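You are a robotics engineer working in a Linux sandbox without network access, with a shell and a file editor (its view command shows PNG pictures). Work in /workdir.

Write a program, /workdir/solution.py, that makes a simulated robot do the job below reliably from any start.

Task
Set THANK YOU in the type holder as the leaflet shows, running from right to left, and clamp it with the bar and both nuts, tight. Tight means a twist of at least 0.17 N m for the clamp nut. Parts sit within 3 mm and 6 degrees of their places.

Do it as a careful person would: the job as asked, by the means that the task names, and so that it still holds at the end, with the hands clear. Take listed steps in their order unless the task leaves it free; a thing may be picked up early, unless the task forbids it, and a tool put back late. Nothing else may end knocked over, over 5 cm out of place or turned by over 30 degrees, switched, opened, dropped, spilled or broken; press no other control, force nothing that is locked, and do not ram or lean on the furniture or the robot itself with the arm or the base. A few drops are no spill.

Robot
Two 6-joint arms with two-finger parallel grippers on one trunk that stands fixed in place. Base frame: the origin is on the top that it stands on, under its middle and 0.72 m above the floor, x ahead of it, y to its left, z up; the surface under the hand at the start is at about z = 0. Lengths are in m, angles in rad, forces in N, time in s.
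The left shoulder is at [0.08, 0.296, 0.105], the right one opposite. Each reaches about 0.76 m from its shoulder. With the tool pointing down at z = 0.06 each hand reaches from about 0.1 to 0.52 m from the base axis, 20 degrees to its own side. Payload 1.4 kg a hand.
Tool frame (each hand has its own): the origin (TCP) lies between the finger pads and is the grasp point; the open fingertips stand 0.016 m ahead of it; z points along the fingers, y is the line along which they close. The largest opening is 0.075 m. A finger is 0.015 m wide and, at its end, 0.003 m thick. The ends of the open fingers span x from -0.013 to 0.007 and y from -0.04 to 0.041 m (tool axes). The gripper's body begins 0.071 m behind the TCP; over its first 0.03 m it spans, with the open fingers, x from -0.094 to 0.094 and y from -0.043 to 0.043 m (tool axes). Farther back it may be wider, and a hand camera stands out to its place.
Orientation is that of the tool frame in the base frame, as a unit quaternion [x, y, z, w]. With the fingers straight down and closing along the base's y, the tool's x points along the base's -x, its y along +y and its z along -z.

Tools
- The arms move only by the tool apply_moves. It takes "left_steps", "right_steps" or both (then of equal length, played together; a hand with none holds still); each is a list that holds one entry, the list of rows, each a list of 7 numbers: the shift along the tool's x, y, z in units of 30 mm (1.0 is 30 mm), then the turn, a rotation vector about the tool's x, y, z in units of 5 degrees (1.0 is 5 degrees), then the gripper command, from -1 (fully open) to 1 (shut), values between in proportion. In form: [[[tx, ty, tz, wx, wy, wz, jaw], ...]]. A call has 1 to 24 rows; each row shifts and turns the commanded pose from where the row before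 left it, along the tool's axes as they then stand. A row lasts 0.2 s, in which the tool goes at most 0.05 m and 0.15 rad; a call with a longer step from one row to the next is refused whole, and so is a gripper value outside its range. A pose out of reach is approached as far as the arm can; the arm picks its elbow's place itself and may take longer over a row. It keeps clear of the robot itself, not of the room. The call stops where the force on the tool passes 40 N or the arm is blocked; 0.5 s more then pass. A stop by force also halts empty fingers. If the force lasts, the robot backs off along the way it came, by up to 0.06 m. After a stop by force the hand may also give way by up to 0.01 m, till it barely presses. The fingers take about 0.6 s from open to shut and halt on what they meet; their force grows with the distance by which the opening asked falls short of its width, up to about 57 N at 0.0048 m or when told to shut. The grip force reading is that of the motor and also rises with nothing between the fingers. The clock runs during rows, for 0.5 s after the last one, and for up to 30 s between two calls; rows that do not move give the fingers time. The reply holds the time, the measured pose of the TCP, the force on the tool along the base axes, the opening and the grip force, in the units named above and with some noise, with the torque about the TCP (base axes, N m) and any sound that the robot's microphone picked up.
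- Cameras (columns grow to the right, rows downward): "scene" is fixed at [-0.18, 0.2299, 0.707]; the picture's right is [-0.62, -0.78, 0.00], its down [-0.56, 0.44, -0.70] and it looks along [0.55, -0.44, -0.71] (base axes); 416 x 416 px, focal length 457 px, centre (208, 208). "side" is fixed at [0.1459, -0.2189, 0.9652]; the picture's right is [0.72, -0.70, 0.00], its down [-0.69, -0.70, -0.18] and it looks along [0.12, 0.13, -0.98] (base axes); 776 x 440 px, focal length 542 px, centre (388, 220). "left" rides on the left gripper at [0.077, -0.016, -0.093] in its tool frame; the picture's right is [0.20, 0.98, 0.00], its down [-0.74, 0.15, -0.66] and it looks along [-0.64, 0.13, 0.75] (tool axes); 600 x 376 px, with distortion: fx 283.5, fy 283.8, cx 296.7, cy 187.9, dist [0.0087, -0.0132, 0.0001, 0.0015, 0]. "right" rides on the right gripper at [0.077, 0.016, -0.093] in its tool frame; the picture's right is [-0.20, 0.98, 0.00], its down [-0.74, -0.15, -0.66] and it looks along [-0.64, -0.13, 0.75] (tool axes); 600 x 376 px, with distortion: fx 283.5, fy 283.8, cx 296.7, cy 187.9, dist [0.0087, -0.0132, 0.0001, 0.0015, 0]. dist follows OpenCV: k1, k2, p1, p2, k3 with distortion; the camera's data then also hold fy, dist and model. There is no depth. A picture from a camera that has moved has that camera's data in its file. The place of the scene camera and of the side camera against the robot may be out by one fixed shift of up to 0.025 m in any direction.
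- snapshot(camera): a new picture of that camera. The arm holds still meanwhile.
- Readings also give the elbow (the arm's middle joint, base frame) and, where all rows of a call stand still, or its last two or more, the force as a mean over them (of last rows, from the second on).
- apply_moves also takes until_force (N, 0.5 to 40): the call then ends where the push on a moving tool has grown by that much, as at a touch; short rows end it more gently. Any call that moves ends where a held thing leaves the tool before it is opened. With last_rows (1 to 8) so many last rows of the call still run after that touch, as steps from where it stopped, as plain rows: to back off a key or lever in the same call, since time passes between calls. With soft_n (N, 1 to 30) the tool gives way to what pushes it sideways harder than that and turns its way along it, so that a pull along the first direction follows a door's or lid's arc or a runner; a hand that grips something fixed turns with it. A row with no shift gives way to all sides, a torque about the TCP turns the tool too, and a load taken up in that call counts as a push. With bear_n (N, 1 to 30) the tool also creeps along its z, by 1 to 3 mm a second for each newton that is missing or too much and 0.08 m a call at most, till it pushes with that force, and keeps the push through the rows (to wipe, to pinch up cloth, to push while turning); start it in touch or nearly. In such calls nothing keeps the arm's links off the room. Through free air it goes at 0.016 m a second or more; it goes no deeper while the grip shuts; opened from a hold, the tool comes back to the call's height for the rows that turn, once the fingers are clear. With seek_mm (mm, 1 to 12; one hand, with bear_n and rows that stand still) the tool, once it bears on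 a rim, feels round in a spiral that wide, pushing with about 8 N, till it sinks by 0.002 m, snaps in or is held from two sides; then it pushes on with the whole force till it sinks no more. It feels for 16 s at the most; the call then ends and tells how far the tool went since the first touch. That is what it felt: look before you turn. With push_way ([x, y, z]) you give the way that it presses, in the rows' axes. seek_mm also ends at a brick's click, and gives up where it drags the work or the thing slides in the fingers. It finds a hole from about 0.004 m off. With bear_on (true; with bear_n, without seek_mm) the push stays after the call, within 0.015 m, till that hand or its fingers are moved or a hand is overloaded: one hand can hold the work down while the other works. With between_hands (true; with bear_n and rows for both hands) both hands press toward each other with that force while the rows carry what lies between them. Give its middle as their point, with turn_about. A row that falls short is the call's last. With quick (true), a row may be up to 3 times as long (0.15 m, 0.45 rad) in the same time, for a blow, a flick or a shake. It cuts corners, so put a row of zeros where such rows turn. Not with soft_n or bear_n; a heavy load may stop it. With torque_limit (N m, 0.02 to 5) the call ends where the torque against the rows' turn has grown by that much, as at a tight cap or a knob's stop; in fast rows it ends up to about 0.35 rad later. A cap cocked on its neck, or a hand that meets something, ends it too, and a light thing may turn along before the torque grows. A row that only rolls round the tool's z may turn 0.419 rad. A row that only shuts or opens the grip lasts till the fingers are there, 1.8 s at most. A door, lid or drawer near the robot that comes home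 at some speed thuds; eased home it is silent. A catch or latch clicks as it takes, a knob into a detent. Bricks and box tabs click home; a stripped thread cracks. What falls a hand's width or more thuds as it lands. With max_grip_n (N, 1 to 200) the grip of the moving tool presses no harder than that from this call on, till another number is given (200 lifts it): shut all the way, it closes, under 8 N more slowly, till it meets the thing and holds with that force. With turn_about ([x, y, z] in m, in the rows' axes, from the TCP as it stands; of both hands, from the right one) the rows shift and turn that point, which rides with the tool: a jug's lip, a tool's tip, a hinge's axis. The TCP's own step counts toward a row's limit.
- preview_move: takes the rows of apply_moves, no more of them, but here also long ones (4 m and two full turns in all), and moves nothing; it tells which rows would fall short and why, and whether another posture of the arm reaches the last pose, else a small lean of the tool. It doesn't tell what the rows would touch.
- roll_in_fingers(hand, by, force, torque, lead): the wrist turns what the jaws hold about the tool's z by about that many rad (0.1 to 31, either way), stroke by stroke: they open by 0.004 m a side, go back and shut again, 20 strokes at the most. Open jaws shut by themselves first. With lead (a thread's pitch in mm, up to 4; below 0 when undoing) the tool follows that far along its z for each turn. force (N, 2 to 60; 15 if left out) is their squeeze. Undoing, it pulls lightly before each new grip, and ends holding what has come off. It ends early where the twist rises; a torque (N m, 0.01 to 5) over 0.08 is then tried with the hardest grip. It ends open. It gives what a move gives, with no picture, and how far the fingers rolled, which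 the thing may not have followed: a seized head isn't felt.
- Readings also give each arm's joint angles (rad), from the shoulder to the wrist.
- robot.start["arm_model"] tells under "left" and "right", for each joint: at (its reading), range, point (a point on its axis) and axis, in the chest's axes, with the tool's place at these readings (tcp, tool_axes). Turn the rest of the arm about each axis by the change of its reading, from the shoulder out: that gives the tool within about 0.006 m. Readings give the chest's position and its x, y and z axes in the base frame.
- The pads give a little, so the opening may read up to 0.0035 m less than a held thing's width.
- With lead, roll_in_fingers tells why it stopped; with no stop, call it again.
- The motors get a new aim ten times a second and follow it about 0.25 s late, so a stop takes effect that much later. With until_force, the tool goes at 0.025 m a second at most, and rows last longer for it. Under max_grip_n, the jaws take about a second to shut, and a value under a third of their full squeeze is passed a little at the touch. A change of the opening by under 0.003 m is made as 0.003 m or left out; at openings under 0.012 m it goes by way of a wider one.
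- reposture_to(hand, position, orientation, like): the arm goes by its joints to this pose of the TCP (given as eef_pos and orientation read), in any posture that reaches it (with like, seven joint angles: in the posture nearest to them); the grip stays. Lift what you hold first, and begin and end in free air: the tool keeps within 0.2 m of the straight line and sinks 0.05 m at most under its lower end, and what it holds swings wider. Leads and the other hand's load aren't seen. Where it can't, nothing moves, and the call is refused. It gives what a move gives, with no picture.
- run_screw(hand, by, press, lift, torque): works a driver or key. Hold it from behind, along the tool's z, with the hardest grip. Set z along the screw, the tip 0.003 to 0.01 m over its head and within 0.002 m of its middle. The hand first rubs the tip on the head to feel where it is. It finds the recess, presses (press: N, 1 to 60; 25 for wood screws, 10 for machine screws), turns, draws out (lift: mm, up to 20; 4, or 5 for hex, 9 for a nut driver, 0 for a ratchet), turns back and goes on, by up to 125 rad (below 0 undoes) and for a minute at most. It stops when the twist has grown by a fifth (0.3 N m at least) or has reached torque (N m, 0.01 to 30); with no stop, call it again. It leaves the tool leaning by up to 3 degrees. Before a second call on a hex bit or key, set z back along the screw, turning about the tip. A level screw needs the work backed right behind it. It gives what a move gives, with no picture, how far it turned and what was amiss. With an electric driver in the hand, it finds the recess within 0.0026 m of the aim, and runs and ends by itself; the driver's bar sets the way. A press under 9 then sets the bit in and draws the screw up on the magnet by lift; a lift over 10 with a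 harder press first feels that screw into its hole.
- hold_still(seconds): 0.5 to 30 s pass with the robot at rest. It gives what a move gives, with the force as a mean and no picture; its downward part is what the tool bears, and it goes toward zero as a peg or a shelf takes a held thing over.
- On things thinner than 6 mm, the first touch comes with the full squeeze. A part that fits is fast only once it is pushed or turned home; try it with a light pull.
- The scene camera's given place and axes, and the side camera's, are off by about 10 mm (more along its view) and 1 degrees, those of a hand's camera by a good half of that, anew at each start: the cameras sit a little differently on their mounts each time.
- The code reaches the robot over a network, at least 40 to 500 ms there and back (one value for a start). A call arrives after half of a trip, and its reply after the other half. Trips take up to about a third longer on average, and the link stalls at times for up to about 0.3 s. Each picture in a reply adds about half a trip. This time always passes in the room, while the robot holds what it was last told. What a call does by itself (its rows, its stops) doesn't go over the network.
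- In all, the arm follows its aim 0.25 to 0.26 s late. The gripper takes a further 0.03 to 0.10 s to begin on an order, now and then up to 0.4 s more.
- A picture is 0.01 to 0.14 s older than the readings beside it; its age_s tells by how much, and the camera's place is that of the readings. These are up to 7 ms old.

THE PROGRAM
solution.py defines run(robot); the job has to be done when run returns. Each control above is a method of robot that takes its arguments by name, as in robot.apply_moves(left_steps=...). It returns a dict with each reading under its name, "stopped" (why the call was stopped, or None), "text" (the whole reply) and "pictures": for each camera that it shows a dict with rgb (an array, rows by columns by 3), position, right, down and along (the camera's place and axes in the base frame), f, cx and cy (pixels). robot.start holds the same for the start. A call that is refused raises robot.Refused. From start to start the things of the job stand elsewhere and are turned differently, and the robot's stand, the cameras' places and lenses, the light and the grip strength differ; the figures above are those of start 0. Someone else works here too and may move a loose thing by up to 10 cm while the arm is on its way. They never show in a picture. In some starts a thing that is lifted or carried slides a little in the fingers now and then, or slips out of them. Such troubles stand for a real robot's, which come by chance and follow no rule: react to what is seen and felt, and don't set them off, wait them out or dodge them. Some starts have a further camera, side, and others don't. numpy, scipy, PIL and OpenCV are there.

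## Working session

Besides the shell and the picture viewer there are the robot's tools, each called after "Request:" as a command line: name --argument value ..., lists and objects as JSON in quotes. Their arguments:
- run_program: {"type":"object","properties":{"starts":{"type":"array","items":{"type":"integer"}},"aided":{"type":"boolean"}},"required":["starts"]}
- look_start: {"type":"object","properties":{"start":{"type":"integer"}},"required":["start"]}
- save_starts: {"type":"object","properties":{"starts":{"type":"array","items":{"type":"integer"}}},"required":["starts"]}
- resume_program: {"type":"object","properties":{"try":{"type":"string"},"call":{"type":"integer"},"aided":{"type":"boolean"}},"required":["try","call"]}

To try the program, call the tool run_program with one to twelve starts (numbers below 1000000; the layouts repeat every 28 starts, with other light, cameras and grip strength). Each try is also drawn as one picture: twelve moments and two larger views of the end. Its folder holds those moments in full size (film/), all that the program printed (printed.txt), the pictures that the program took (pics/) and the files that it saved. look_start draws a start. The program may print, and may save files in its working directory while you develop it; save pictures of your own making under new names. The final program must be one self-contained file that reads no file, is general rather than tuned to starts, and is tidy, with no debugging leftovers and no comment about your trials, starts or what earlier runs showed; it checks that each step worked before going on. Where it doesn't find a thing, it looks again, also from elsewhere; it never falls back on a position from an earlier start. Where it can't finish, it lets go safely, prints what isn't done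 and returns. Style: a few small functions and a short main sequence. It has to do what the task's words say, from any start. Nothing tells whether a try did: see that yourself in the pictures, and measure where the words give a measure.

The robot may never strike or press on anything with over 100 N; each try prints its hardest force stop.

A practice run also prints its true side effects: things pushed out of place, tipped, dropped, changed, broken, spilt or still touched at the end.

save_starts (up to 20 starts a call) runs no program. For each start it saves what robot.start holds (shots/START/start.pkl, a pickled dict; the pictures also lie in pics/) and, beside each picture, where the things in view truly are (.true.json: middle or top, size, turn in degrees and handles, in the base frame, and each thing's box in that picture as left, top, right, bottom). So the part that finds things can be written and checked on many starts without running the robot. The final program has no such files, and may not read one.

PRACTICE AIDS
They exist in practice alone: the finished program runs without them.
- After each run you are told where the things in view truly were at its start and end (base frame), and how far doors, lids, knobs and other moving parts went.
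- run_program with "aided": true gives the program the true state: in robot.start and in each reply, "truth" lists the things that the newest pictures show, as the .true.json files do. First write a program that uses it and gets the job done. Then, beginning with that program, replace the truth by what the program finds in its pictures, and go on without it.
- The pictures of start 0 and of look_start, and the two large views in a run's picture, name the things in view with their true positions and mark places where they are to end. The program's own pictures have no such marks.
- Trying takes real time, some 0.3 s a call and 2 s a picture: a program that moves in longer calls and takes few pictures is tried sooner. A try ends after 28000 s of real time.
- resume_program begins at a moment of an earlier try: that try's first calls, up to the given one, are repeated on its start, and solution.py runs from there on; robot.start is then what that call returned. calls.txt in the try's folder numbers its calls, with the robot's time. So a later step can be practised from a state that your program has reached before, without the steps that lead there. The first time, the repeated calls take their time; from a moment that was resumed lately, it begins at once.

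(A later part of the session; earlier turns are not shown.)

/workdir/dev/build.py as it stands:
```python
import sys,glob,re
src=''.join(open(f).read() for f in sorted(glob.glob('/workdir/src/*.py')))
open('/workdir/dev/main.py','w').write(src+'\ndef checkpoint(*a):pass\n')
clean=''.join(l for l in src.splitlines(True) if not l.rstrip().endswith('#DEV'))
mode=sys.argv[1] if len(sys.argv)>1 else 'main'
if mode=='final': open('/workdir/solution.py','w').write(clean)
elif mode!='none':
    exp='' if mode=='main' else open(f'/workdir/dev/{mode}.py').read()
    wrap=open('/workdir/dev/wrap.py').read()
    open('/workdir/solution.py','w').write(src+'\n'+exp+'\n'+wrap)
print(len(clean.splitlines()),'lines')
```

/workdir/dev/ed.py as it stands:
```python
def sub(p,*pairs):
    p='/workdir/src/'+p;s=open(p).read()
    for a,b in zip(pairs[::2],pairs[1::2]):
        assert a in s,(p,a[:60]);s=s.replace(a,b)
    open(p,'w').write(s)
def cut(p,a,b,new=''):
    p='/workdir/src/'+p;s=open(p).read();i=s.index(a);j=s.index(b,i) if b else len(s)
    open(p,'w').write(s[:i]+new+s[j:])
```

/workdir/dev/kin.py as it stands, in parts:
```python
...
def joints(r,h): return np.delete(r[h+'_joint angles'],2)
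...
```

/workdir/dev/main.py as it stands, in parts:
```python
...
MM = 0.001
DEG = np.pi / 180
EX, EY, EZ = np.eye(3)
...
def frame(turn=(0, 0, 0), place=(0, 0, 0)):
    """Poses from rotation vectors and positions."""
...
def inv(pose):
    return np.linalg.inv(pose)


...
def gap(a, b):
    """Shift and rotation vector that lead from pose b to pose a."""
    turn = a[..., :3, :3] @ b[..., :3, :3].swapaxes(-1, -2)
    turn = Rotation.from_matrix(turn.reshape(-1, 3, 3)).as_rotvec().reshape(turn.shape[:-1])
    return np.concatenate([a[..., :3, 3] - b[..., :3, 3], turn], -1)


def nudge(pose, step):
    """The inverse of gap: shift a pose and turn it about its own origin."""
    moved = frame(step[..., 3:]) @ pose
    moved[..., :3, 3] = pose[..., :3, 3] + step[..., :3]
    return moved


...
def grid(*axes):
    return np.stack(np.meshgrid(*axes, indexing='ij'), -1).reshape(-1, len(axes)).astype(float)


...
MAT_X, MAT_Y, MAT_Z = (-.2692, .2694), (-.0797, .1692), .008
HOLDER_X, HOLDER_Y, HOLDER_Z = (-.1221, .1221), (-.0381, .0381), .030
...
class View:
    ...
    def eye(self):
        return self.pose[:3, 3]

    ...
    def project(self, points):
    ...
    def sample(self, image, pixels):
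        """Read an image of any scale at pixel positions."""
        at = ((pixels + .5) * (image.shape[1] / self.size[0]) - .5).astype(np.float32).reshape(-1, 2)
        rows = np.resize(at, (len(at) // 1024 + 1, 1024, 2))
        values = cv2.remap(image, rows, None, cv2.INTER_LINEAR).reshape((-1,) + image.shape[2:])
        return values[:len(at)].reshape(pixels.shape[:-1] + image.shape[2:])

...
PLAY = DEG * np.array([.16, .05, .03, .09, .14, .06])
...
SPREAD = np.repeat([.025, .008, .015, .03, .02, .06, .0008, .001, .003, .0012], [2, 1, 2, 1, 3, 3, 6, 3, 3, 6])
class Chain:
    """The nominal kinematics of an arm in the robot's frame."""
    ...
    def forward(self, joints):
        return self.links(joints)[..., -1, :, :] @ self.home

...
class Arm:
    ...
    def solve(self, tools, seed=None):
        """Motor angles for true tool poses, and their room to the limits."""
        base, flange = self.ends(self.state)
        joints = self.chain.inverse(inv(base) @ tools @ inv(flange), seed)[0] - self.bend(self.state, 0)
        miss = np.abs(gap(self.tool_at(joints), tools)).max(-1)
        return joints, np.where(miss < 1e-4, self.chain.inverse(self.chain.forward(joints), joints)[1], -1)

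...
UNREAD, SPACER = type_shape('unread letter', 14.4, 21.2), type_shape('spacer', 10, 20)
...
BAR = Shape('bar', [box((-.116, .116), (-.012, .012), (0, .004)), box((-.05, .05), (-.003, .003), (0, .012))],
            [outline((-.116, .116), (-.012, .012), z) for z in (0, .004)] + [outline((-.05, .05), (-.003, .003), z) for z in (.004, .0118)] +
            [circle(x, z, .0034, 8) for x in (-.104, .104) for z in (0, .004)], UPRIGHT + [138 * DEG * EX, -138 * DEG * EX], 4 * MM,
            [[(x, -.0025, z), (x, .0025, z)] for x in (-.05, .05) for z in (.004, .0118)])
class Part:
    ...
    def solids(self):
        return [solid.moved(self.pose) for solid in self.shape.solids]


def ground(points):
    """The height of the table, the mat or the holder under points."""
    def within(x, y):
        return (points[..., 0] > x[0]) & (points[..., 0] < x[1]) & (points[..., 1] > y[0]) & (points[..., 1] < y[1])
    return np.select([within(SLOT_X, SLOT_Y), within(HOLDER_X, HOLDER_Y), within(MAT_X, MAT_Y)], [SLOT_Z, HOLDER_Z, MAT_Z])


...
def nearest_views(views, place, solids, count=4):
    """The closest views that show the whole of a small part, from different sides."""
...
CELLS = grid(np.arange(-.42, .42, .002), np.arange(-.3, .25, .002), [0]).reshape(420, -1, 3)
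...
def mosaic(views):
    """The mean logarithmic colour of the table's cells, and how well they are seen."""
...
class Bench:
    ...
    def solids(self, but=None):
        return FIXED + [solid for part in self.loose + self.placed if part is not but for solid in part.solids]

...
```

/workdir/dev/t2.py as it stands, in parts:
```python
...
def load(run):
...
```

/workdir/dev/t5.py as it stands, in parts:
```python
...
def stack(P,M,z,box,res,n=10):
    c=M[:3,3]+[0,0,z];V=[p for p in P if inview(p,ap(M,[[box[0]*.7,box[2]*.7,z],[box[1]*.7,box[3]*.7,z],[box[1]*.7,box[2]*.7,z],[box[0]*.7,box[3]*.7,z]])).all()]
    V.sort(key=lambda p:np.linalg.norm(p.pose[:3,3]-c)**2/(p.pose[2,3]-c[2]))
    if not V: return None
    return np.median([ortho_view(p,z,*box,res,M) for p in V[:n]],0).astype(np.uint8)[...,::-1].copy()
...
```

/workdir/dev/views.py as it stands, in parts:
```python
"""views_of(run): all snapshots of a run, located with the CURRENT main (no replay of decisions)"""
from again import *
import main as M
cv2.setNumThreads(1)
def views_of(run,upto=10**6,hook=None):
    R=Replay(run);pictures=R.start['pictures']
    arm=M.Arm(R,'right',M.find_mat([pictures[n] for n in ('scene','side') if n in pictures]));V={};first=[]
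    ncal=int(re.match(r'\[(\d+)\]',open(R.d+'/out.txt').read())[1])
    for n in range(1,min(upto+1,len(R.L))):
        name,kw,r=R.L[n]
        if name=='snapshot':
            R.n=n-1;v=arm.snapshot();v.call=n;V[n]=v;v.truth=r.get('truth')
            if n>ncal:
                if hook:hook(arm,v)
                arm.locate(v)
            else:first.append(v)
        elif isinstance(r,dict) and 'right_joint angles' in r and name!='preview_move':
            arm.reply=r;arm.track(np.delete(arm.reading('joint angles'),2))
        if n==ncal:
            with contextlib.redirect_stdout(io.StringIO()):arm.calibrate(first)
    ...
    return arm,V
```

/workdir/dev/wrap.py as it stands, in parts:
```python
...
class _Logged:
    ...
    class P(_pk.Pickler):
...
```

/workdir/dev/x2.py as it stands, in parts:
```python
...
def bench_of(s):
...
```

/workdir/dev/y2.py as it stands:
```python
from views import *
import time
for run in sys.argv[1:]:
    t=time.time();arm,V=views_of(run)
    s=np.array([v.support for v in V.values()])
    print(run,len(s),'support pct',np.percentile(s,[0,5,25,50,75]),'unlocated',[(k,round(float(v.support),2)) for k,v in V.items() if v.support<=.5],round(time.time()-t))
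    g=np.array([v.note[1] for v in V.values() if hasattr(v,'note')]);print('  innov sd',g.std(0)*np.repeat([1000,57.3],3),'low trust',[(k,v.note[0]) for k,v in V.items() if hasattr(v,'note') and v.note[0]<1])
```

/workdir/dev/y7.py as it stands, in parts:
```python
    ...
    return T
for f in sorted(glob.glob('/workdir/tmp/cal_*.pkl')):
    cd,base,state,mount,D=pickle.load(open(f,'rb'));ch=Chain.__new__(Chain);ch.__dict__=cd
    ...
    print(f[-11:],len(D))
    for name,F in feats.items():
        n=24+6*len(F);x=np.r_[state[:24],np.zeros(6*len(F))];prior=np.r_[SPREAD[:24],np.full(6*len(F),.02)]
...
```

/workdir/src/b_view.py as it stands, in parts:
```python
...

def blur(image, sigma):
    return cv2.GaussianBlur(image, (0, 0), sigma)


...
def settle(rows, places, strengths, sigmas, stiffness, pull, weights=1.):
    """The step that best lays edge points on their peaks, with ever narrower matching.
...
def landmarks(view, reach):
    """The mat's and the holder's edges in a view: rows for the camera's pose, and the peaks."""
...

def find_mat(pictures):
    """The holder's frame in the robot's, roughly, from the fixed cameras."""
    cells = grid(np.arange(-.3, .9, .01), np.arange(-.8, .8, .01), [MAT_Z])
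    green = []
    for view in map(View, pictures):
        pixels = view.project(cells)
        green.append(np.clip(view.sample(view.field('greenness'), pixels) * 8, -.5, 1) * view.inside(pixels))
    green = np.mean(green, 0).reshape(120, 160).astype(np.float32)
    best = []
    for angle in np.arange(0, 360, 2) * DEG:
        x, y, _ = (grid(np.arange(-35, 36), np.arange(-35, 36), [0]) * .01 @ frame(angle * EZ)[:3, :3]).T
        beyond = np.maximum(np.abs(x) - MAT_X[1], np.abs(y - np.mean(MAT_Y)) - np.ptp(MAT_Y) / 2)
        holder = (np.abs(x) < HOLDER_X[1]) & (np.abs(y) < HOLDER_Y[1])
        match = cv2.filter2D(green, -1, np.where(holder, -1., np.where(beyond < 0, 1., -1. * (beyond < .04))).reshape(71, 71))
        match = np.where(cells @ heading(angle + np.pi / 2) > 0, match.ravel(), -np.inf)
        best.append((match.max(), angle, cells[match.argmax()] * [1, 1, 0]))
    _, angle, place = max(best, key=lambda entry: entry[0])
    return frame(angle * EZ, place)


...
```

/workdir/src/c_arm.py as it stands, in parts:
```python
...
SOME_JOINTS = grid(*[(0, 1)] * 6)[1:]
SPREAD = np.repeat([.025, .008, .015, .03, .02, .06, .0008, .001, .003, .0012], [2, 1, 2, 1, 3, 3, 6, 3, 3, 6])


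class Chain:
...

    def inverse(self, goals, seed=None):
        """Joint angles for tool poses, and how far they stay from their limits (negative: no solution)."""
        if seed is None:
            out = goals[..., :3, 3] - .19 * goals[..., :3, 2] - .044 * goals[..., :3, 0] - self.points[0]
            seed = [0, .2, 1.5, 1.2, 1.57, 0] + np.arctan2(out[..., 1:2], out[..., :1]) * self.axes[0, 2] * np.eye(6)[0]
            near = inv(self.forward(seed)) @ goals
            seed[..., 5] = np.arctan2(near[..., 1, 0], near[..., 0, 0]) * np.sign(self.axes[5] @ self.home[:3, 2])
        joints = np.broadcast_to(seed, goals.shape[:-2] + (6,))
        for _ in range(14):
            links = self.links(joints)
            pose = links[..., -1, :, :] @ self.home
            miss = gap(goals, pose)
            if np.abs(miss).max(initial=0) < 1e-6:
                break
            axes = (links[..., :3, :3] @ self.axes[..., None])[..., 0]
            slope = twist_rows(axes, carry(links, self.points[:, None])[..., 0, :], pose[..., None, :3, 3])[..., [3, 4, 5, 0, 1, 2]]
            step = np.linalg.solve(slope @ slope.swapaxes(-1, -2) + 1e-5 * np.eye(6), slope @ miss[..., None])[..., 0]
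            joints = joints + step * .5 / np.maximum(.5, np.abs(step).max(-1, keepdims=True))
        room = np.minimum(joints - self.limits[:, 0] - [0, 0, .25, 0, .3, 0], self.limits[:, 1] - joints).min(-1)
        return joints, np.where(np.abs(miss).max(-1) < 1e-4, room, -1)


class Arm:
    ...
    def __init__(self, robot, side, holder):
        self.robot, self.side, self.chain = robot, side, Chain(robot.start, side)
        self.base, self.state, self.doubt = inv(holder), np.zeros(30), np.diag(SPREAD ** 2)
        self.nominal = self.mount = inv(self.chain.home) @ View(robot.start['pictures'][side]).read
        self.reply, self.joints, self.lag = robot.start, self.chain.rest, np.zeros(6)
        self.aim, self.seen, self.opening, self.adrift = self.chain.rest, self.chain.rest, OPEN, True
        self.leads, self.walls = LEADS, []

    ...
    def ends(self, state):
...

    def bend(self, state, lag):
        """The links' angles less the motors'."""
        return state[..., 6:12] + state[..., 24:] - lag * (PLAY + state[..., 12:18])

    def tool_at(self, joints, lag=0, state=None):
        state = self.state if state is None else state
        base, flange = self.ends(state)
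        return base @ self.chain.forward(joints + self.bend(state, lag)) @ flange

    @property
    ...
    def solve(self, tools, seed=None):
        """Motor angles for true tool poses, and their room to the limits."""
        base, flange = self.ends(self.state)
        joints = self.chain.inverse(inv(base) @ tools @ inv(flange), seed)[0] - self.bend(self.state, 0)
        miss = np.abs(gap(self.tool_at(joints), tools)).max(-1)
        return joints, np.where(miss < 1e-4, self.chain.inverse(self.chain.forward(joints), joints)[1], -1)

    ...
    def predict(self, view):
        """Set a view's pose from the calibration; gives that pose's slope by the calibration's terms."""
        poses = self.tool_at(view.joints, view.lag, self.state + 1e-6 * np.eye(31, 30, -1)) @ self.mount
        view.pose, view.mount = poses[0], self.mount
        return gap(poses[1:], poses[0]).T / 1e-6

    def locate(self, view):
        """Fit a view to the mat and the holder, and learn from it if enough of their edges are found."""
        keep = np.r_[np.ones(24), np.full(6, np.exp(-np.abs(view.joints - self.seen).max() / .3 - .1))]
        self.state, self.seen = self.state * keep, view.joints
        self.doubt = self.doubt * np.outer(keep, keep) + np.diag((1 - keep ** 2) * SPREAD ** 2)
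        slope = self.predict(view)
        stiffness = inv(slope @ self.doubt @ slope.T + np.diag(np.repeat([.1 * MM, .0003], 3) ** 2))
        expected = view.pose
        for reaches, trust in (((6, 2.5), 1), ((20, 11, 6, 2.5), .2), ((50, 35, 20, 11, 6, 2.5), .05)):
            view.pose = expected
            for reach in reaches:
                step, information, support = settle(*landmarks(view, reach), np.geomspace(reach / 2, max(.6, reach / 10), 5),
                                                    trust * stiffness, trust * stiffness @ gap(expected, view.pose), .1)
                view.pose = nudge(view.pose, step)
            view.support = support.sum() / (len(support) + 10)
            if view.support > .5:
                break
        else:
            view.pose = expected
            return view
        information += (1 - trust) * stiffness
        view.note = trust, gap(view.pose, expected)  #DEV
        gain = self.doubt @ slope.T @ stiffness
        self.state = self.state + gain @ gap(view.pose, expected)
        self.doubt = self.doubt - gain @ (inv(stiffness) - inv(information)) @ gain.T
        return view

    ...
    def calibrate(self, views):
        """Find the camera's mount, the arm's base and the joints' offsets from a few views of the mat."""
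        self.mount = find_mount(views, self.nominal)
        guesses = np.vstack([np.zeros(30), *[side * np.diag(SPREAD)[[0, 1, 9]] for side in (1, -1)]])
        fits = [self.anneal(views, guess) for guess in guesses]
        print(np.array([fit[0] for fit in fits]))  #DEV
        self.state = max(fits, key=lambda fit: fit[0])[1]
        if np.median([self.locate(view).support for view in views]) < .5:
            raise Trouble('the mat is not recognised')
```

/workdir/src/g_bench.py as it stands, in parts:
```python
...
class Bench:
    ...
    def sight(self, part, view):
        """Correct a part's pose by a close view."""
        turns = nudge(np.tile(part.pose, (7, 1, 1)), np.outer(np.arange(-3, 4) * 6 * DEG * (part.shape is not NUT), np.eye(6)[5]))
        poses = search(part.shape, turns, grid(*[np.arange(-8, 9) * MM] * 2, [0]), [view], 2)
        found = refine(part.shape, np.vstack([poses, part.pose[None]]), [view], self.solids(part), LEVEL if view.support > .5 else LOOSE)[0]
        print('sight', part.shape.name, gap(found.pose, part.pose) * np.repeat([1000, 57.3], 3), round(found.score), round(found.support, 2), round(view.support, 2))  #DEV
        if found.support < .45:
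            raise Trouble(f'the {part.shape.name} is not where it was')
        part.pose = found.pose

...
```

```bash
cd /workdir/dev; sed -e 's/for name,F in feats.items():/for name,F in [("grav",feats["grav"])]:/' -e "s/cal_\*.pkl/cal_*[56][41].pkl/" y7.py > y8.py; cat >> y8.py <<'E'
        for k in np.argsort(-c)[:14]:
            S=np.stack([gap(base@ch.forward(J[k]+1e-6*d)@mount,base@ch.forward(J[k])@mount)/1e-6 for d in np.eye(6)],-1);A=W[k]@S
            dj=np.linalg.solve(A.T@A+np.eye(6)/.004**2,A.T@r[k])
            print(D[k][0],round(D[k][3],2),round(c[k]),J[k],e[k]*np.repeat([1000,57.3],3),dj*57.3)
E
OMP_NUM_THREADS=1 timeout 550 python3 y8.py | head -32
```

```text
start54.pkl 441
  grav  chi2 med 34.8 mean 285.9 max 8204 
1225 0.76 8204 [ 0.19  1.02  0.41  1.36  1.39 -0.41] [ -6.02 -11.64  -5.43  -0.23   0.76  -0.14] [-0.09  0.04  1.03  1.68 -0.02 -0.01]
975 0.77 8170 [ 0.19  1.    0.48  1.34  1.39 -0.41] [ -5.29 -10.5   -5.97  -0.34   0.67  -0.18] [-0.12  0.15  1.03  1.44  0.03  0.  ]
1052 0.77 8041 [ 0.19  1.    0.45  1.32  1.4  -0.41] [ -5.26 -11.07  -6.39  -0.34   0.74  -0.16] [-0.12  0.16  1.01  1.51  0.02 -0.06]
1395 0.77 7710 [ 0.19  1.01  0.42  1.35  1.4  -0.41] [ -5.7  -11.72  -5.24  -0.21   0.66  -0.15] [-0.12  0.02  1.    1.64  0.01 -0.04]
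1311 0.77 7649 [ 0.19  1.01  0.48  1.33  1.39 -0.4 ] [ -5.41 -10.49  -5.16  -0.27   0.58  -0.17] [-0.11  0.05  1.01  1.48  0.03 -0.02]
1146 0.77 7533 [ 0.19  1.01  0.43  1.35  1.39 -0.41] [ -5.8  -11.48  -5.3   -0.15   0.68  -0.16] [-0.1   0.02  0.98  1.6  -0.   -0.01]
1049 0.81 7425 [0.24 0.99 0.49 1.37 1.72 0.66] [-3.93 -9.87 -4.8  -0.48  0.49 -0.39] [-0.48  0.13  1.03  1.33 -0.28  0.67]
1136 0.77 7104 [ 0.19  1.    0.44  1.34  1.4  -0.41] [ -5.4  -11.39  -5.11  -0.18   0.69  -0.19] [-0.14  0.02  0.96  1.56 -0.01 -0.  ]
1308 0.8 6008 [0.24 0.97 0.51 1.34 1.71 0.66] [-3.44 -9.72 -3.51 -0.38  0.42 -0.43] [-0.47  0.    0.94  1.3  -0.18  0.64]
1139 0.79 5375 [0.24 1.   0.57 1.2  1.55 0.1 ] [-4.34 -8.58 -3.45 -0.09  0.4  -0.16] [-0.15 -0.07  0.87  1.22 -0.1   0.37]
968 0.81 5115 [0.25 0.94 0.54 1.35 1.72 0.66] [-4.89 -8.5  -3.7  -0.35  0.33 -0.11] [-0.24  0.04  0.87  1.16 -0.22  0.57]
1228 0.79 4880 [0.24 0.99 0.6  1.17 1.55 0.1 ] [-4.59 -8.31 -2.72 -0.12  0.36 -0.21] [-0.13 -0.15  0.85  1.23 -0.1   0.37]
1398 0.77 4846 [0.24 0.99 0.58 1.2  1.55 0.1 ] [-4.83 -8.41 -2.59 -0.14  0.34 -0.14] [-0.09 -0.16  0.85  1.27 -0.07  0.34]
971 0.79 4449 [0.24 0.97 0.63 1.17 1.55 0.11] [-4.52 -7.78 -2.7  -0.18  0.31 -0.22] [-0.1  -0.13  0.82  1.16 -0.06  0.34]
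start61.pkl 139
  grav  chi2 med 25.8 mean 137.5 max 4975 
437 0.65 4975 [0.1  1.04 0.52 1.22 1.51 1.53] [ 0.75 13.03 -4.   -0.33  0.53  0.88] [ 1.    0.61 -0.74 -1.55  0.11  0.04]
231 0.64 4129 [0.1  1.01 0.56 1.2  1.51 1.53] [ 0.04 12.31 -4.29 -0.5   0.28  0.84] [ 0.93  0.56 -0.69 -1.36  0.15  0.  ]
134 0.7 2414 [0.43 0.9  0.77 1.42 1.17 0.47] [-1.68  5.8  -2.01 -0.21 -0.09  0.9 ] [ 0.6   0.37 -0.38 -0.77  0.04 -0.33]
352 0.63 494 [0.1  0.82 0.92 1.04 1.52 1.54] [-0.18  4.05 -0.89 -0.11  0.03  0.32] [ 0.31  0.21 -0.27 -0.41  0.02 -0.03]
125 0.68 418 [0.1  0.8  0.96 1.02 1.52 1.54] [ 0.27  3.73 -0.49 -0.1   0.1   0.34] [ 0.28  0.18 -0.28 -0.37  0.02 -0.09]
122 0.61 350 [0.32 0.72 0.96 1.41 1.87 0.99] [-2.56  2.01 -0.34 -0.2   0.06  0.34] [ 0.42  0.1  -0.09  0.   -0.01 -0.02]
119 0.75 321 [0.08 0.78 0.95 1.22 1.75 0.41] [-0.25  3.12 -0.47 -0.15  0.06  0.25] [ 0.35  0.19 -0.19 -0.24  0.09 -0.05]
392 0.81 291 [ 0.99  0.93  0.56  1.42  1.5  -0.38] [ 2.21  5.53 -1.13 -0.29  0.2   0.8 ] [ 0.03  0.08 -0.19 -0.37  0.27 -0.36]
297 0.65 289 [ 0.78  0.55  1.4   1.44  2.06 -1.29] [-1.96  1.38 -0.5  -0.01  0.01  0.31] [ 0.3   0.08 -0.05 -0.08 -0.07 -0.02]
186 0.83 285 [ 1.01  0.91  0.59  1.42  1.5  -0.37] [ 2.47  5.09 -1.05 -0.29  0.2   0.63] [-0.02  0.13 -0.17 -0.38  0.23 -0.31]
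59 0.63 258 [0.91 0.89 0.82 1.46 1.11 1.63] [ 1.03  2.85 -2.35 -0.5  -0.43  0.04] [-0.25  0.1  -0.22  0.11  0.16 -0.22]
131 0.56 208 [-0.16  1.01  0.54  1.47  1.2   0.61] [ 2.65  0.5  -5.68 -0.21  0.    0.75] [ 0.12  0.46 -0.07 -0.51  0.3  -0.61]
294 0.64 191 [ 0.33  0.53  1.24  1.43  1.69 -1.78] [-1.77  1.2   0.03 -0.02  0.01  0.25] [ 0.26 -0.04  0.05  0.04 -0.05  0.  ]
65 0.71 168 [-0.06  0.72  1.28  0.82  1.1   1.56] [ 3.13 -1.05 -0.53 -0.05  0.36 -0.28] [-0.24  0.03 -0.02  0.01  0.04  0.03]
```

```bash
cd /workdir/dev; sed -e 's/for name,F in feats.items():/for name,F in [("grav",feats["grav"])]:/' -e "s/cal_\*.pkl/cal_*[563][41].pkl/" y7.py > y8.py; cat >> y8.py <<'E'
        Hh=frame(-45*DEG*EZ,[.3111,-.1131 if '34' not in f else -.1838,0])
        read=ch.forward(J);true=Hh@P@inv(mount);mod=Hh@M0@inv(mount)
        a=gap(true,read);b=gap(mod,read);S=np.repeat([1000,57.3],3)
        print(x[6:12]*57.3,gap(Hh@nudge(base,x[:6]),np.eye(4))*S)
        for k in list(np.argsort(-c)[:30:4])+list(np.argsort(-np.linalg.norm(b[:,:3],axis=1))[:60:8])+list(np.argsort(c)[:4]):
            print(D[k][0],round(c[k]),J[k],read[k,:3,3],'true',a[k]*S,'model',b[k]*S,np.linalg.norm([a[k,:3],b[k,:3]],axis=1)*1000)
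E
OMP_NUM_THREADS=1 timeout 550 python3 y8.py | sed -n 24,70p | sed 's/  */ /g'
```

```text
start54.pkl 441
 grav chi2 med 34.8 mean 285.9 max 8204 
[0.4 0.62 0.38 3.73 2.83 1.21] [15.73 1.29 -5.51 -0.24 -1.07 0.44]
1225 8204 [ 0.19 1.02 0.41 1.36 1.39 -0.41] [ 0.57 -0.19 0.09] true [-13.08 -6.24 -11.09 -3.07 4.23 -1.53] model [-0.06 -2.4 -4.92 -3.44 3.52 -1.43] [18.25 5.47]
1311 7649 [ 0.19 1.01 0.48 1.33 1.39 -0.4 ] [ 0.57 -0.19 0.08] true [-12.5 -3.39 -10.46 -3.45 4.09 -1.18] model [-0.82 0.24 -4.59 -3.67 3.48 -1.04] [16.65 4.67]
1308 6008 [0.24 0.97 0.51 1.34 1.71 0.66] [ 0.56 -0.17 0.1 ] true [-10.05 -5.3 -8.91 -3.51 3.49 -1.36] model [ 0.14 -0.27 -4.58 -3.54 2.91 -0.95] [14.44 4.59]
1398 4846 [0.24 0.99 0.58 1.2 1.55 0.1 ] [ 0.58 -0.16 0.07] true [-9.47 -6.02 -8.95 -3.41 3.66 -1.53] model [ 0.2 -3.38 -5.79 -3.55 3.31 -1.4 ] [14.35 6.7 ]
1180 1044 [0.79 0.9 0.66 1.45 1.02 1.56] [0.32 0.14 0.14] true [ 2.07 -7.33 -17.07 -6.11 0.63 -0.59] model [ 7.59 -8.03 -15.84 -6.24 0.52 -0.76] [18.69 19.32]
142 404 [ 0.68 0.45 1.5 0.94 1.47 -0.14] [ 0.37 -0.04 0.06] true [ 2.85 -9.84 -4.39 -5.18 1.22 -0.71] model [ 4.25 -11.68 -5.68 -5.3 1.35 -1.08] [11.14 13.66]
841 290 [0.66 0.39 1.6 0.86 1.58 0.36] [ 0.37 -0.04 0.06] true [ 4.36 -11.09 -5.42 -4.93 1.28 -1.17] model [ 2.8 -9.48 -6.23 -5.05 1.35 -0.91] [13.09 11.69]
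1767 258 [ 0.44 0.13 1.95 0.98 1.5 -1.8 ] [ 0.37 -0.19 0.06] true [ 0.7 -8.33 -2.07 -4.91 2.02 -0.49] model [ 1.55 -10.12 -1.9 -4.85 2.1 -0.78] [ 8.61 10.42]
1384 220 [ 1.65 -0.66 2.25 1.14 1.61 0.32] [ 0.04 -0.14 0.13] true [ 21.29 -15.09 -9.79 -4.78 -3.12 -1.38] model [ 22.36 -14.33 -9.6 -4.64 -3.5 -1.44] [27.87 28.24]
74 23 [ 1.36 -0.36 2.24 0.93 1.32 -0.62] [ 0.09 -0.08 0.09] true [ 17.43 -17.65 -9.37 -5.76 -2.47 -1.37] model [ 17.72 -17.05 -9.19 -5.65 -2.45 -1.4 ] [26.51 26.25]
65 85 [1.22 0.54 1.09 1.4 1.42 1.99] [0.15 0.14 0.15] true [ 12.66 -13.35 -15.64 -5.96 -2. -0.46] model [ 13.99 -13.71 -15.65 -5.82 -2.05 -0.79] [24.15 25.08]
1121 29 [1.22 0.55 1.09 1.4 1.43 1.99] [0.16 0.14 0.14] true [ 12.85 -13.49 -15.48 -5.97 -1.81 -0.52] model [ 13.02 -13.72 -15.38 -5.85 -2.02 -0.71] [24.22 24.37]
421 55 [1.29 0.68 1.25 0.62 2.07 0.75] [0.26 0.21 0.07] true [ 13.72 -15.28 -13.57 -4.61 -2.05 -1.69] model [ 12.29 -14.41 -13.81 -4.94 -1.44 -1.56] [24.62 23.44]
1254 126 [1.32 0.09 1.7 1.34 1.44 0.7 ] [ 0.08 -0.03 0.14] true [ 17.08 -13.42 -7.83 -5.47 -3.02 -0.53] model [ 16.02 -14.2 -6.98 -5.54 -2.66 -0.49] [23.09 22.51]
1914 282 [ 1.15 0.01 2.06 0.98 1.51 -1.87] [ 0.21 -0.04 0.06] true [ 10.96 -16.25 -5.49 -5.79 -1.49 -0.43] model [ 13.06 -17.19 -5.34 -5.71 -1.55 -0.81] [20.35 22.25]
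1860 190 [ 1.15 0.01 2.06 0.99 1.51 -1.86] [ 0.21 -0.04 0.07] true [ 11.15 -16.11 -5.46 -5.74 -1.49 -0.44] model [ 12.86 -16.99 -5.27 -5.7 -1.55 -0.75] [20.34 21.95]
806 2 [ 0.91 -0.09 2.17 0.75 1.52 -1.44] [ 0.28 -0.08 0.07] true [ 6.63 -14.05 -6.37 -5.38 0.13 -0.87] model [ 6.59 -14.14 -6.37 -5.44 0.07 -0.85] [16.8 16.85]
119 2 [-0.04 0.43 1.43 0.98 1.73 0.72] [ 0.48 -0.31 0.09] true [-1.12 2.95 -2.81 -2.5 3.54 -1.02] model [-0.79 2.47 -3.02 -2.37 3.56 -0.88] [4.23 3.98]
755 3 [ 0. -0.16 1.96 1.35 1.56 -0.62] [ 0.25 -0.32 0.13] true [ 0.56 -1.71 1.54 -3.11 3.03 -0.09] model [ 0.51 -1.78 2.31 -3.19 3.15 -0.09] [2.37 2.96]
758 3 [-0.32 0.33 1.44 1.3 1.62 -1.63] [ 0.4 -0.47 0.13] true [-1.51 6.95 0.22 -1.23 4.1 -0.55] model [-0.63 7.19 0.45 -1.27 4.15 -0.38] [7.11 7.24]
start61.pkl 139
 grav chi2 med 25.8 mean 137.5 max 4975 
[ 0.7 -0.02 -0.15 -4.16 -1.93 4.35] [-10.74 -1.88 -2.13 -0.15 -0.37 -1.44]
437 4975 [0.1 1.04 0.52 1.22 1.51 1.53] [ 0.63 -0.19 0.08] true [ 9.73 3.37 7.38 3.41 -3.15 -3.31] model [ 0.05 -6.1 11.91 3.25 -3.79 -4.18] [12.67 13.38]
125 418 [0.1 0.8 0.96 1.02 1.52 1.54] [ 0.6 -0.2 0.08] true [ 2.23 -1.27 11.41 3.3 -3.61 -3.66] model [-0.75 -3.91 11.98 3.3 -3.77 -4. ] [11.7 12.63]
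297 289 [ 0.78 0.55 1.4 1.44 2.06 -1.29] [ 0.39 -0.14 0.1 ] true [-13.66 7.67 -5.26 5.35 -4.07 -4.83] model [-13.06 5.28 -4.76 5.33 -4.09 -5.14] [16.53 14.87]
294 191 [ 0.33 0.53 1.24 1.43 1.69 -1.78] [ 0.46 -0.23 0.11] true [-7.21 3.08 2.07 3.18 -4.19 -5.04] model [-6.44 1.06 2.05 3.18 -4.22 -5.3 ] [8.11 6.84]
237 136 [1.22 0.15 1.75 1.37 1.54 0.52] [ 0.12 -0.06 0.11] true [-16.01 17.85 -0.78 4.13 -0.62 -5.31] model [-15.81 18.76 -1.08 4.62 -0.52 -5.42] [23.99 24.56]
62 113 [0.21 0.79 1.03 1.35 1.11 1.63] [ 0.48 -0.1 0.08] true [ 2.93 -2.88 6.01 1.71 -2.21 -4.58] model [ 1.16 -2.5 6.27 1.9 -2.2 -4.5 ] [7.28 6.85]
329 101 [ 1.14 -0.19 2.09 1.27 1.51 1.83] [ 0.11 -0.07 0.1 ] true [-10.78 16.75 6.55 4.29 -0.14 -5.07] model [-9.75 16.92 5.38 4.49 -0.54 -5.06] [20.97 20.25]
182 84 [0.75 0.53 1.42 1.29 1.11 1.46] [0.26 0.04 0.1 ] true [-0.9 9.77 3.67 2.17 -1.14 -4.79] model [-2.52 9.66 3.75 2.43 -1.2 -4.66] [10.47 10.66]
446 65 [ 1.41 -0.2 2.11 1.37 1.53 0.7 ] [ 0.05 -0.14 0.11] true [-22.33 18.96 -2.18 4.8 -0.18 -5.39] model [-19.66 19.67 -0.86 4.68 0.07 -5.22] [29.38 27.83]
443 144 [1.22 0.15 1.77 1.36 1.54 0.52] [ 0.12 -0.07 0.11] true [-15.92 18.05 -1.36 4.16 -0.73 -5.33] model [-15.66 19.03 -1.38 4.66 -0.62 -5.47] [24.11 24.68]
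460 13 [ 1.39 0.45 1.37 1.41 1.68 -1.41] [0.18 0.04 0.11] true [-17.68 10.39 -1.63 4.58 0.57 -5.24] model [-18.45 10.19 -1.81 4.75 0.53 -5.27] [20.57 21.15]
264 5 [ 1.08 0.08 1.83 1.35 1.67 -1.01] [ 0.22 -0.11 0.11] true [-15.61 12.9 -1.62 5.02 -1.18 -5.25] model [-15.79 12.48 -1.82 5.11 -1.3 -5.2 ] [20.32 20.21]
56 38 [1.17 0.59 1.17 1.43 1.52 1.87] [0.18 0.11 0.1 ] true [-6.7 15.44 4. 4.01 -0.07 -5.23] model [-7.82 15.84 3.5 4.16 -0.29 -5.1 ] [17.3 18.01]
457 8 [ 1.35 0.72 1.22 1.46 2.21 -1.97] [0.28 0.07 0.09] true [-15.2 4.56 -4.17 6.71 -0.47 -5.1 ] model [-15.53 4.48 -3.89 6.82 -0.71 -4.95] [16.41 16.63]
215 37 [ 0.73 0.54 1.4 1.42 2.06 -1.32] [ 0.4 -0.15 0.1 ] true [-13.28 7.38 -4.73 5.08 -4.36 -4.91] model [-13.26 6.36 -4.22 5.22 -4.27 -4.9 ] [15.91 15.3 ]
418 113 [ 0.78 0.36 1.51 1.39 1.67 -1.32] [ 0.33 -0.11 0.11] true [-10.65 9.81 -0.81 4.59 -2.7 -5.08] model [-10.76 8.55 -0.71 4.46 -2.62 -5.29] [14.5 13.76]
227 2 [-0.14 0.16 1.74 1.31 1.69 -1.54] [ 0.34 -0.4 0.11] true [-5.77 -3.64 0.64 1.49 -5.52 -5.13] model [-5.63 -2.58 1.6 1.18 -5.43 -5.23] [6.85 6.39]
161 2 [1.14 0.12 2.09 1.2 0.98 0.49] [ 0.04 -0.08 0.09] true [-13.46 15.63 1.49 2.46 -0.62 -4.98] model [-11.81 16.57 0.06 2.29 -0.61 -4.91] [20.68 20.35]
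409 3 [ 0.36 -0.26 2.16 1.41 1.62 -0.34] [ 0.18 -0.28 0.11] true [-5.79 11.37 -3.46 3.17 -4.95 -5.4 ] model [-4.87 10.85 -2.7 3.05 -4.71 -5.28] [13.22 12.2 ]
311 3 [0.13 0.27 1.61 1.41 1.58 0.13] [ 0.32 -0.26 0.11] true [-0.31 5.35 -0.78 1.56 -4.79 -5.15] model [-0.3 4.89 -0.91 1.71 -4.79 -5.04] [5.42 4.98]
start64.pkl 47
```

```bash
cd /workdir/dev; cat > y9.py <<'E'
import pickle,glob,sys
from main import *
np.set_printoptions(suppress=True,linewidth=220,precision=2)
for f in sorted(glob.glob('/workdir/tmp/cal_*.pkl')):
    cd,base,state,mount,D=pickle.load(open(f,'rb'));ch=Chain.__new__(Chain);ch.__dict__=cd
    D=[d for d in D if d[3]>.5]
    J,lag,P,I=(np.array([d[k] for d in D]) for k in (1,2,4,5))
    C=inv(I+np.eye(6)*1)+np.diag(np.repeat([.1*MM,.0003],3)**2);W=inv(np.linalg.cholesky(C))
    Jac=np.stack([gap(ch.forward(J+1e-6*d),ch.forward(J))/1e-6 for d in np.eye(6)],-1);sv=np.linalg.svd(Jac)[1][:,-1]
    if '54' in f:print(np.c_[J[:,2],sv*100][np.argsort(J[:,2])][::25].T)
    feats=dict(none=0*sv,**{f's{l}':l*l/(sv*sv+l*l) for l in (.01,.02,.04)},**{f'q{l}':1/(1+(sv/l)**4) for l in (.02,.03,.045)},**{f'e{l}':np.exp(-(J[:,2]/l)**2) for l in (.5,.7,.9)},**{f'r{l}':1/(1+(J[:,2]/l)**4) for l in (.5,.65,.8)})
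    o=[]
    for name,F in feats.items():
        n=30;x=np.r_[state[:24],np.zeros(6)];prior=np.r_[SPREAD[:24],np.full(6,.03)]
        def model(x):
            b=x[6:12]-lag*(PLAY+x[12:18])
            return nudge(np.tile(base,(len(F),1,1)),x[:6]+F[:,None]*x[24:])@ch.forward(J+b)@frame(x[21:24],x[18:21])@mount
        for it in range(6):
            M0=model(x);e=gap(P,M0);r=(W@e[...,None])[...,0];A=W@np.stack([gap(model(x+1e-6*d),M0)/1e-6 for d in np.eye(n)],-1)
            w=1/np.sqrt(1+(r**2).sum(1)/60)
            A=(A*w[:,None,None]).reshape(-1,n);x=x+np.linalg.solve(A.T@A+np.diag(prior**-2),A.T@(r*w[:,None]).ravel()-x/prior**2)
        c=(r**2).sum(1)
        o.append(f'{name} {np.median(c):.0f}/{c.mean():.0f}')
        if name=='r0.65':o.append(str(x[24:]*np.repeat([1000,57.3],3)))
    print(f[-6:-4],' '.join(o))
E
OMP_NUM_THREADS=1 timeout 550 python3 y9.py
```

```text
34 none 25/49 s0.01 22/42 s0.02 22/42 s0.04 22/42 q0.02 23/44 q0.03 22/44 q0.045 23/44 e0.5 24/45 e0.7 23/43 e0.9 22/41 r0.5 22/42 r0.65 22/42 [-0.18 -4.56 -7.8  -1.17 -0.18 -0.28] r0.8 22/41
47 none 25/38 s0.01 22/35 s0.02 21/35 s0.04 21/34 q0.02 23/36 q0.03 21/36 q0.045 22/35 e0.5 24/36 e0.7 22/34 e0.9 20/33 r0.5 22/34 r0.65 22/33 [-0.53 -5.67 -4.2  -1.94 -0.26  0.69] r0.8 21/33
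48 none 23/58 s0.01 20/54 s0.02 19/54 s0.04 18/53 q0.02 23/57 q0.03 22/56 q0.045 19/55 e0.5 21/56 e0.7 18/54 e0.9 18/52 r0.5 19/55 r0.65 18/53 [-0.03 -4.13 -4.25 -1.33 -0.58  0.33] r0.8 18/53
[[ 0.41  0.9   1.05  1.17  1.26  1.35  1.43  1.47  1.53  1.64  1.72  1.83  1.89  1.95  2.05  2.08  2.17  2.31]
 [ 1.72  6.54  8.08  8.92  9.75 10.78 11.06 11.78 12.23 13.06 13.65 14.38 15.12 15.29 15.84 12.79 16.28 11.13]]
54 none 49/375 s0.01 49/108 s0.02 47/90 s0.04 46/114 q0.02 49/164 q0.03 47/93 q0.045 44/74 e0.5 48/80 e0.7 47/90 e0.9 44/198 r0.5 48/80 r0.65 48/85 [-10.5   -9.54  -2.14  -0.99   0.55  -0.71] r0.8 44/148
58 none 18/38 s0.01 17/35 s0.02 17/35 s0.04 17/35 q0.02 17/36 q0.03 17/36 q0.045 17/36 e0.5 17/37 e0.7 17/36 e0.9 18/35 r0.5 18/35 r0.65 18/35 [ 2.06  1.38 -9.06 -1.16  0.35 -0.41] r0.8 18/34
61 none 34/162 s0.01 35/68 s0.02 37/65 s0.04 38/66 q0.02 33/82 q0.03 33/75 q0.045 33/62 e0.5 32/68 e0.7 37/59 e0.9 35/87 r0.5 33/65 r0.65 35/60 [ 6.55  5.65  3.51 -1.17  1.25  1.28] r0.8 38/69
64 none 12/24 s0.01 13/20 s0.02 13/20 s0.04 13/20 q0.02 14/22 q0.03 13/20 q0.045 12/20 e0.5 14/21 e0.7 12/20 e0.9 12/19 r0.5 12/19 r0.65 12/19 [ 1.09 -8.27  1.5  -2.5   0.71 -0.16] r0.8 12/19
```

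```bash
cd /workdir/dev; python3 - <<'E'
from ed import *
sub('c_arm.py',
"SPREAD = np.repeat([.025, .008, .015, .03, .02, .06, .0008, .001, .003, .0012], [2, 1, 2, 1, 3, 3, 6, 3, 3, 6])\n",
'''SPREAD = np.ravel([[.025, .025, .008, .015, .015, .03],  # the base's pose
                   [.02, .02, .02, .06, .06, .06],  # the joints' offsets
                   [.0008] * 6,  # their play
                   [.001, .001, .001, .003, .003, .003],  # the hand's pose on the wrist
                   [.012, .012, .006, .012, .012, .012],  # the drift of the outstretched arm
                   [.0012] * 6])  # the joints' passing errors
NO_DRIFT = np.zeros(6)


def strayed(joints, drift):
    """How the arm departs from its model as the elbow straightens."""
    step = drift / (1 + (joints[..., 2:3] / .65) ** 4)
    return frame(step[..., 3:], step[..., :3])
''',
"def inverse(self, goals, seed=None):","def inverse(self, goals, seed=None, drift=NO_DRIFT):",
"            miss = gap(goals, pose)\n","            miss = gap(goals, strayed(joints, drift) @ pose)\n",
"inv(holder), np.zeros(30), np.diag","inv(holder), 0 * SPREAD, np.diag",
"state[..., 24:] - lag","state[..., 30:] - lag",
'''        base, flange = self.ends(state)
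        return base @ self.chain.forward(joints + self.bend(state, lag)) @ flange
''','''        (base, flange), angles = self.ends(state), joints + self.bend(state, lag)
        return base @ strayed(angles, state[..., 24:30]) @ self.chain.forward(angles) @ flange
''',
"inv(flange), seed)[0]","inv(flange), seed, self.state[24:30])[0]",
"np.eye(31, 30, -1)","np.eye(37, 36, -1)",
"np.ones(24), np.full","np.ones(30), np.full",
"np.vstack([np.zeros(30), *","np.vstack([0 * SPREAD, *")
cut('c_arm.py','        expected = view.pose\n','        view.note =','''        expected, fits = view.pose, []
        for reaches, trust in (((6, 2.5), 1), ((20, 11, 6, 2.5), .1), ((50, 35, 20, 11, 6, 2.5), .005)):
            support, information = align(view, expected, trust * stiffness, reaches)
            fits.append((support - .04 * len(fits), view.pose, information + (1 - trust) * stiffness))
            if support > .56:
                break
        view.support, view.pose, information = max(fits, key=lambda fit: fit[0])
        if view.support < LOCATED:
            view.pose = expected
            return view
''')
sub('c_arm.py',"view.note = trust, gap","view.note = 1 - np.argmax([fit[0] for fit in fits]), gap","for view in views]) < .5:","for view in views]) < LOCATED:")
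sub('b_view.py',"def find_mat(",'''def align(view, expected, stiffness, reaches):
    """Fit a view's pose to the landmarks. Gives the share of them that was found, and the information matrix."""
    view.pose = expected
    for reach in reaches:
        step, information, support = settle(*landmarks(view, reach), np.geomspace(reach / 2, max(.6, reach / 10), 5),
                                            stiffness, stiffness @ gap(expected, view.pose), .1)
        view.pose = nudge(view.pose, step)
    return support.sum() / (len(support) + 10), information


def find_mat(''',"def blur(","LOCATED = .42\n\n\ndef blur(")
sub('g_bench.py',"view.support > .5 else","view.support > LOCATED else")
E
python3 build.py none; sed -i 's/v.support<=.5/v.support<=.45/' y2.py
(OMP_NUM_THREADS=1 timeout 550 python3 y2.py 032_start61 032_start47 032_start64 032_start34 > ../tmp/o1 2>&1 &) ; OMP_NUM_THREADS=1 timeout 550 python3 y2.py 032_start54 032_start48 032_start58; sleep 5; cat ../tmp/o1
```

```text
1744 lines
032_start54 446 support pct [0.26 0.5  0.65 0.71 0.75] unlocated [(129, 0.43), (133, 0.45), (475, 0.45), (558, 0.31), (578, 0.35), (586, 0.3), (607, 0.26)] 55
  innov sd [0.61 0.61 0.59 0.13 0.1  0.09] low trust [(129, np.int64(0)), (139, np.int64(0)), (421, np.int64(0)), (424, np.int64(0)), (431, np.int64(0)), (434, np.int64(0)), (508, np.int64(0)), (968, np.int64(-1)), (971, np.int64(0)), (1183, np.int64(0)), (1228, np.int64(0)), (1384, np.int64(0)), (1503, np.int64(-1)), (1505, np.int64(0)), (1649, np.int64(0)), (1805, np.int64(0))]
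032_start48 214 support pct [0.46 0.49 0.54 0.59 0.63] unlocated [] 31
  innov sd [0.57 0.37 0.47 0.08 0.06 0.1 ] low trust [(289, np.int64(0)), (373, np.int64(0)), (393, np.int64(0)), (777, np.int64(0)), (920, np.int64(0))]
032_start58 211 support pct [0.4  0.58 0.62 0.67 0.72] unlocated [(442, 0.4)] 26
  innov sd [0.41 0.34 0.28 0.06 0.06 0.09] low trust []
032_start61 142 support pct [0.4  0.45 0.56 0.6  0.65] unlocated [(128, 0.42), (193, 0.44), (336, 0.4), (346, 0.44), (355, 0.42), (399, 0.44), (433, 0.44)] 22
  innov sd [0.62 0.6  0.44 0.12 0.09 0.11] low trust [(134, np.int64(0)), (161, np.int64(0)), (189, np.int64(0)), (224, np.int64(0)), (240, np.int64(0)), (273, np.int64(0)), (291, np.int64(0)), (395, np.int64(0)), (430, np.int64(0)), (446, np.int64(0))]
032_start47 167 support pct [0.53 0.59 0.66 0.71 0.77] unlocated [] 22
  innov sd [0.5  0.37 0.36 0.1  0.06 0.09] low trust [(454, np.int64(0))]
032_start64 47 support pct [0.48 0.52 0.56 0.62 0.65] unlocated [] 9
  innov sd [0.59 0.45 0.4  0.08 0.06 0.09] low trust []
032_start34 216 support pct [0.48 0.61 0.69 0.73 0.76] unlocated [] 25
  innov sd [0.47 0.42 0.43 0.09 0.07 0.09] low trust [(765, np.int64(0))]
```

```bash
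cd /workdir/dev; cat > y10.py <<'E'
from views import *
from main import *
for run in sys.argv[1:]:
    arm,V=views_of(run,76);b=bench_of(run,0)
    parts=b.loose+([p for p in bench_of(run,1).loose if p.shape is UNREAD] if '61' in run else [])
    o=[]
    for p in sorted(parts,key=lambda p:p.shape.name):
        if p.shape is BAR:continue
        vs=nearest_views(list(V.values()),p.middle,b.solids(p))
        pts=p.middle+grid(*[[-.004,0,.004]]*3)
        c=np.concatenate([np.log(v.sample(v.rgb,v.project(pts))+8.) for v in vs]) if vs else np.zeros((1,3))
        o.append(f'{p.shape.name[:3]}{"*"*int(ground(p.middle)==0)} {np.median(c[:,1]-c[:,2]):.2f},{np.median(c[:,0]-c[:,1]):.2f}')
    col,cnt=mosaic(list(V.values())[:22])
    print(run[-2:],' | '.join(o),[(np.median(col[(cnt>.9)&(ground(CELLS)==l)],0)@[[0,1],[1,-1],[-1,0]]) for l in (0,MAT_Z,HOLDER_Z)])
E
OMP_NUM_THREADS=1 timeout 550 python3 y10.py 032_start{61,47,64,34,54,48,58}
```

```text
61 A 0.43,0.06 | H 0.37,0.11 | K 0.38,0.10 | N 0.39,0.11 | O 0.48,0.09 | U 0.39,0.13 | Y 0.35,0.07 | nut* 0.03,0.05 | nut 0.04,0.04 | spa 0.05,0.04 | spa* 0.06,0.09 | spa* 0.17,0.18 | unr* 0.83,0.27 [array([0.32, 0.24]), array([ 0.17, -0.35]), array([0.  , 0.01])]
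47 A 0.38,0.06 | H 0.53,0.03 | K 0.42,0.03 | N 0.94,0.11 | O 0.38,0.06 | T 0.38,0.05 | U 0.37,0.07 | Y 0.63,0.13 | nut -0.01,-0.03 | nut 0.02,-0.02 | spa 0.01,-0.03 | spa* 0.04,0.03 | spa 0.07,-0.14 [array([0.28, 0.17]), array([ 0.14, -0.43]), array([-0.02, -0.05])]
64 A 0.58,0.13 | H 0.41,0.16 | K 0.44,0.15 | N 0.40,0.14 | O 0.50,0.15 | T 0.57,0.11 | U 0.42,0.14 | Y 0.90,0.13 | nut 0.05,0.07 | nut 0.03,0.05 | spa* 0.07,0.09 | spa 0.10,-0.00 | spa* 0.06,0.08 | spa* -0.02,0.04 [array([0.33, 0.25]), array([ 0.19, -0.34]), array([0.02, 0.03])]
34 A 0.66,0.11 | H 0.89,0.09 | K 0.68,0.11 | N 0.55,0.09 | O 0.36,0.08 | T 1.11,0.32 | U 0.92,0.09 | Y 0.64,0.14 | nut 0.01,0.00 | nut 0.01,-0.02 | spa 0.04,0.00 | spa 0.04,-0.07 | spa* 0.04,0.02 [array([0.33, 0.22]), array([ 0.17, -0.37]), array([ 0.  , -0.03])]
54 A 0.58,0.07 | H 0.67,0.07 | K 0.53,0.07 | N 0.44,0.10 | O 0.45,0.09 | T* 0.90,0.26 | U 0.40,0.08 | Y 0.47,0.08 | nut 0.02,-0.02 | nut 0.04,-0.02 | spa* 0.04,0.02 | spa* 0.06,0.04 | spa 0.05,-0.14 [array([0.34, 0.2 ]), array([ 0.18, -0.4 ]), array([ 0.02, -0.04])]
48 A 0.69,0.11 | H 0.31,0.09 | K 0.32,0.10 | N 0.55,0.10 | O 0.43,0.10 | T 0.92,0.27 | U 0.34,0.10 | Y 0.87,0.22 | nut -0.01,0.01 | nut -0.03,0.00 | spa -0.01,-0.01 | spa -0.01,-0.04 | spa* 0.01,0.03 [array([0.24, 0.2 ]), array([ 0.11, -0.37]), array([-0.04, -0.03])]
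58 A 0.49,0.06 | H 0.37,0.05 | K 0.41,0.05 | N 0.43,0.06 | O 0.68,0.05 | T* 0.42,0.04 | U 0.35,0.03 | nut 0.04,-0.06 | nut 0.00,-0.07 | spa* 0.04,0.01 | spa 0.02,-0.08 | spa* 0.00,-0.05 | unr* 0.68,0.14 [array([0.3 , 0.17]), array([ 0.18, -0.38]), array([ 0.02, -0.06])]
```

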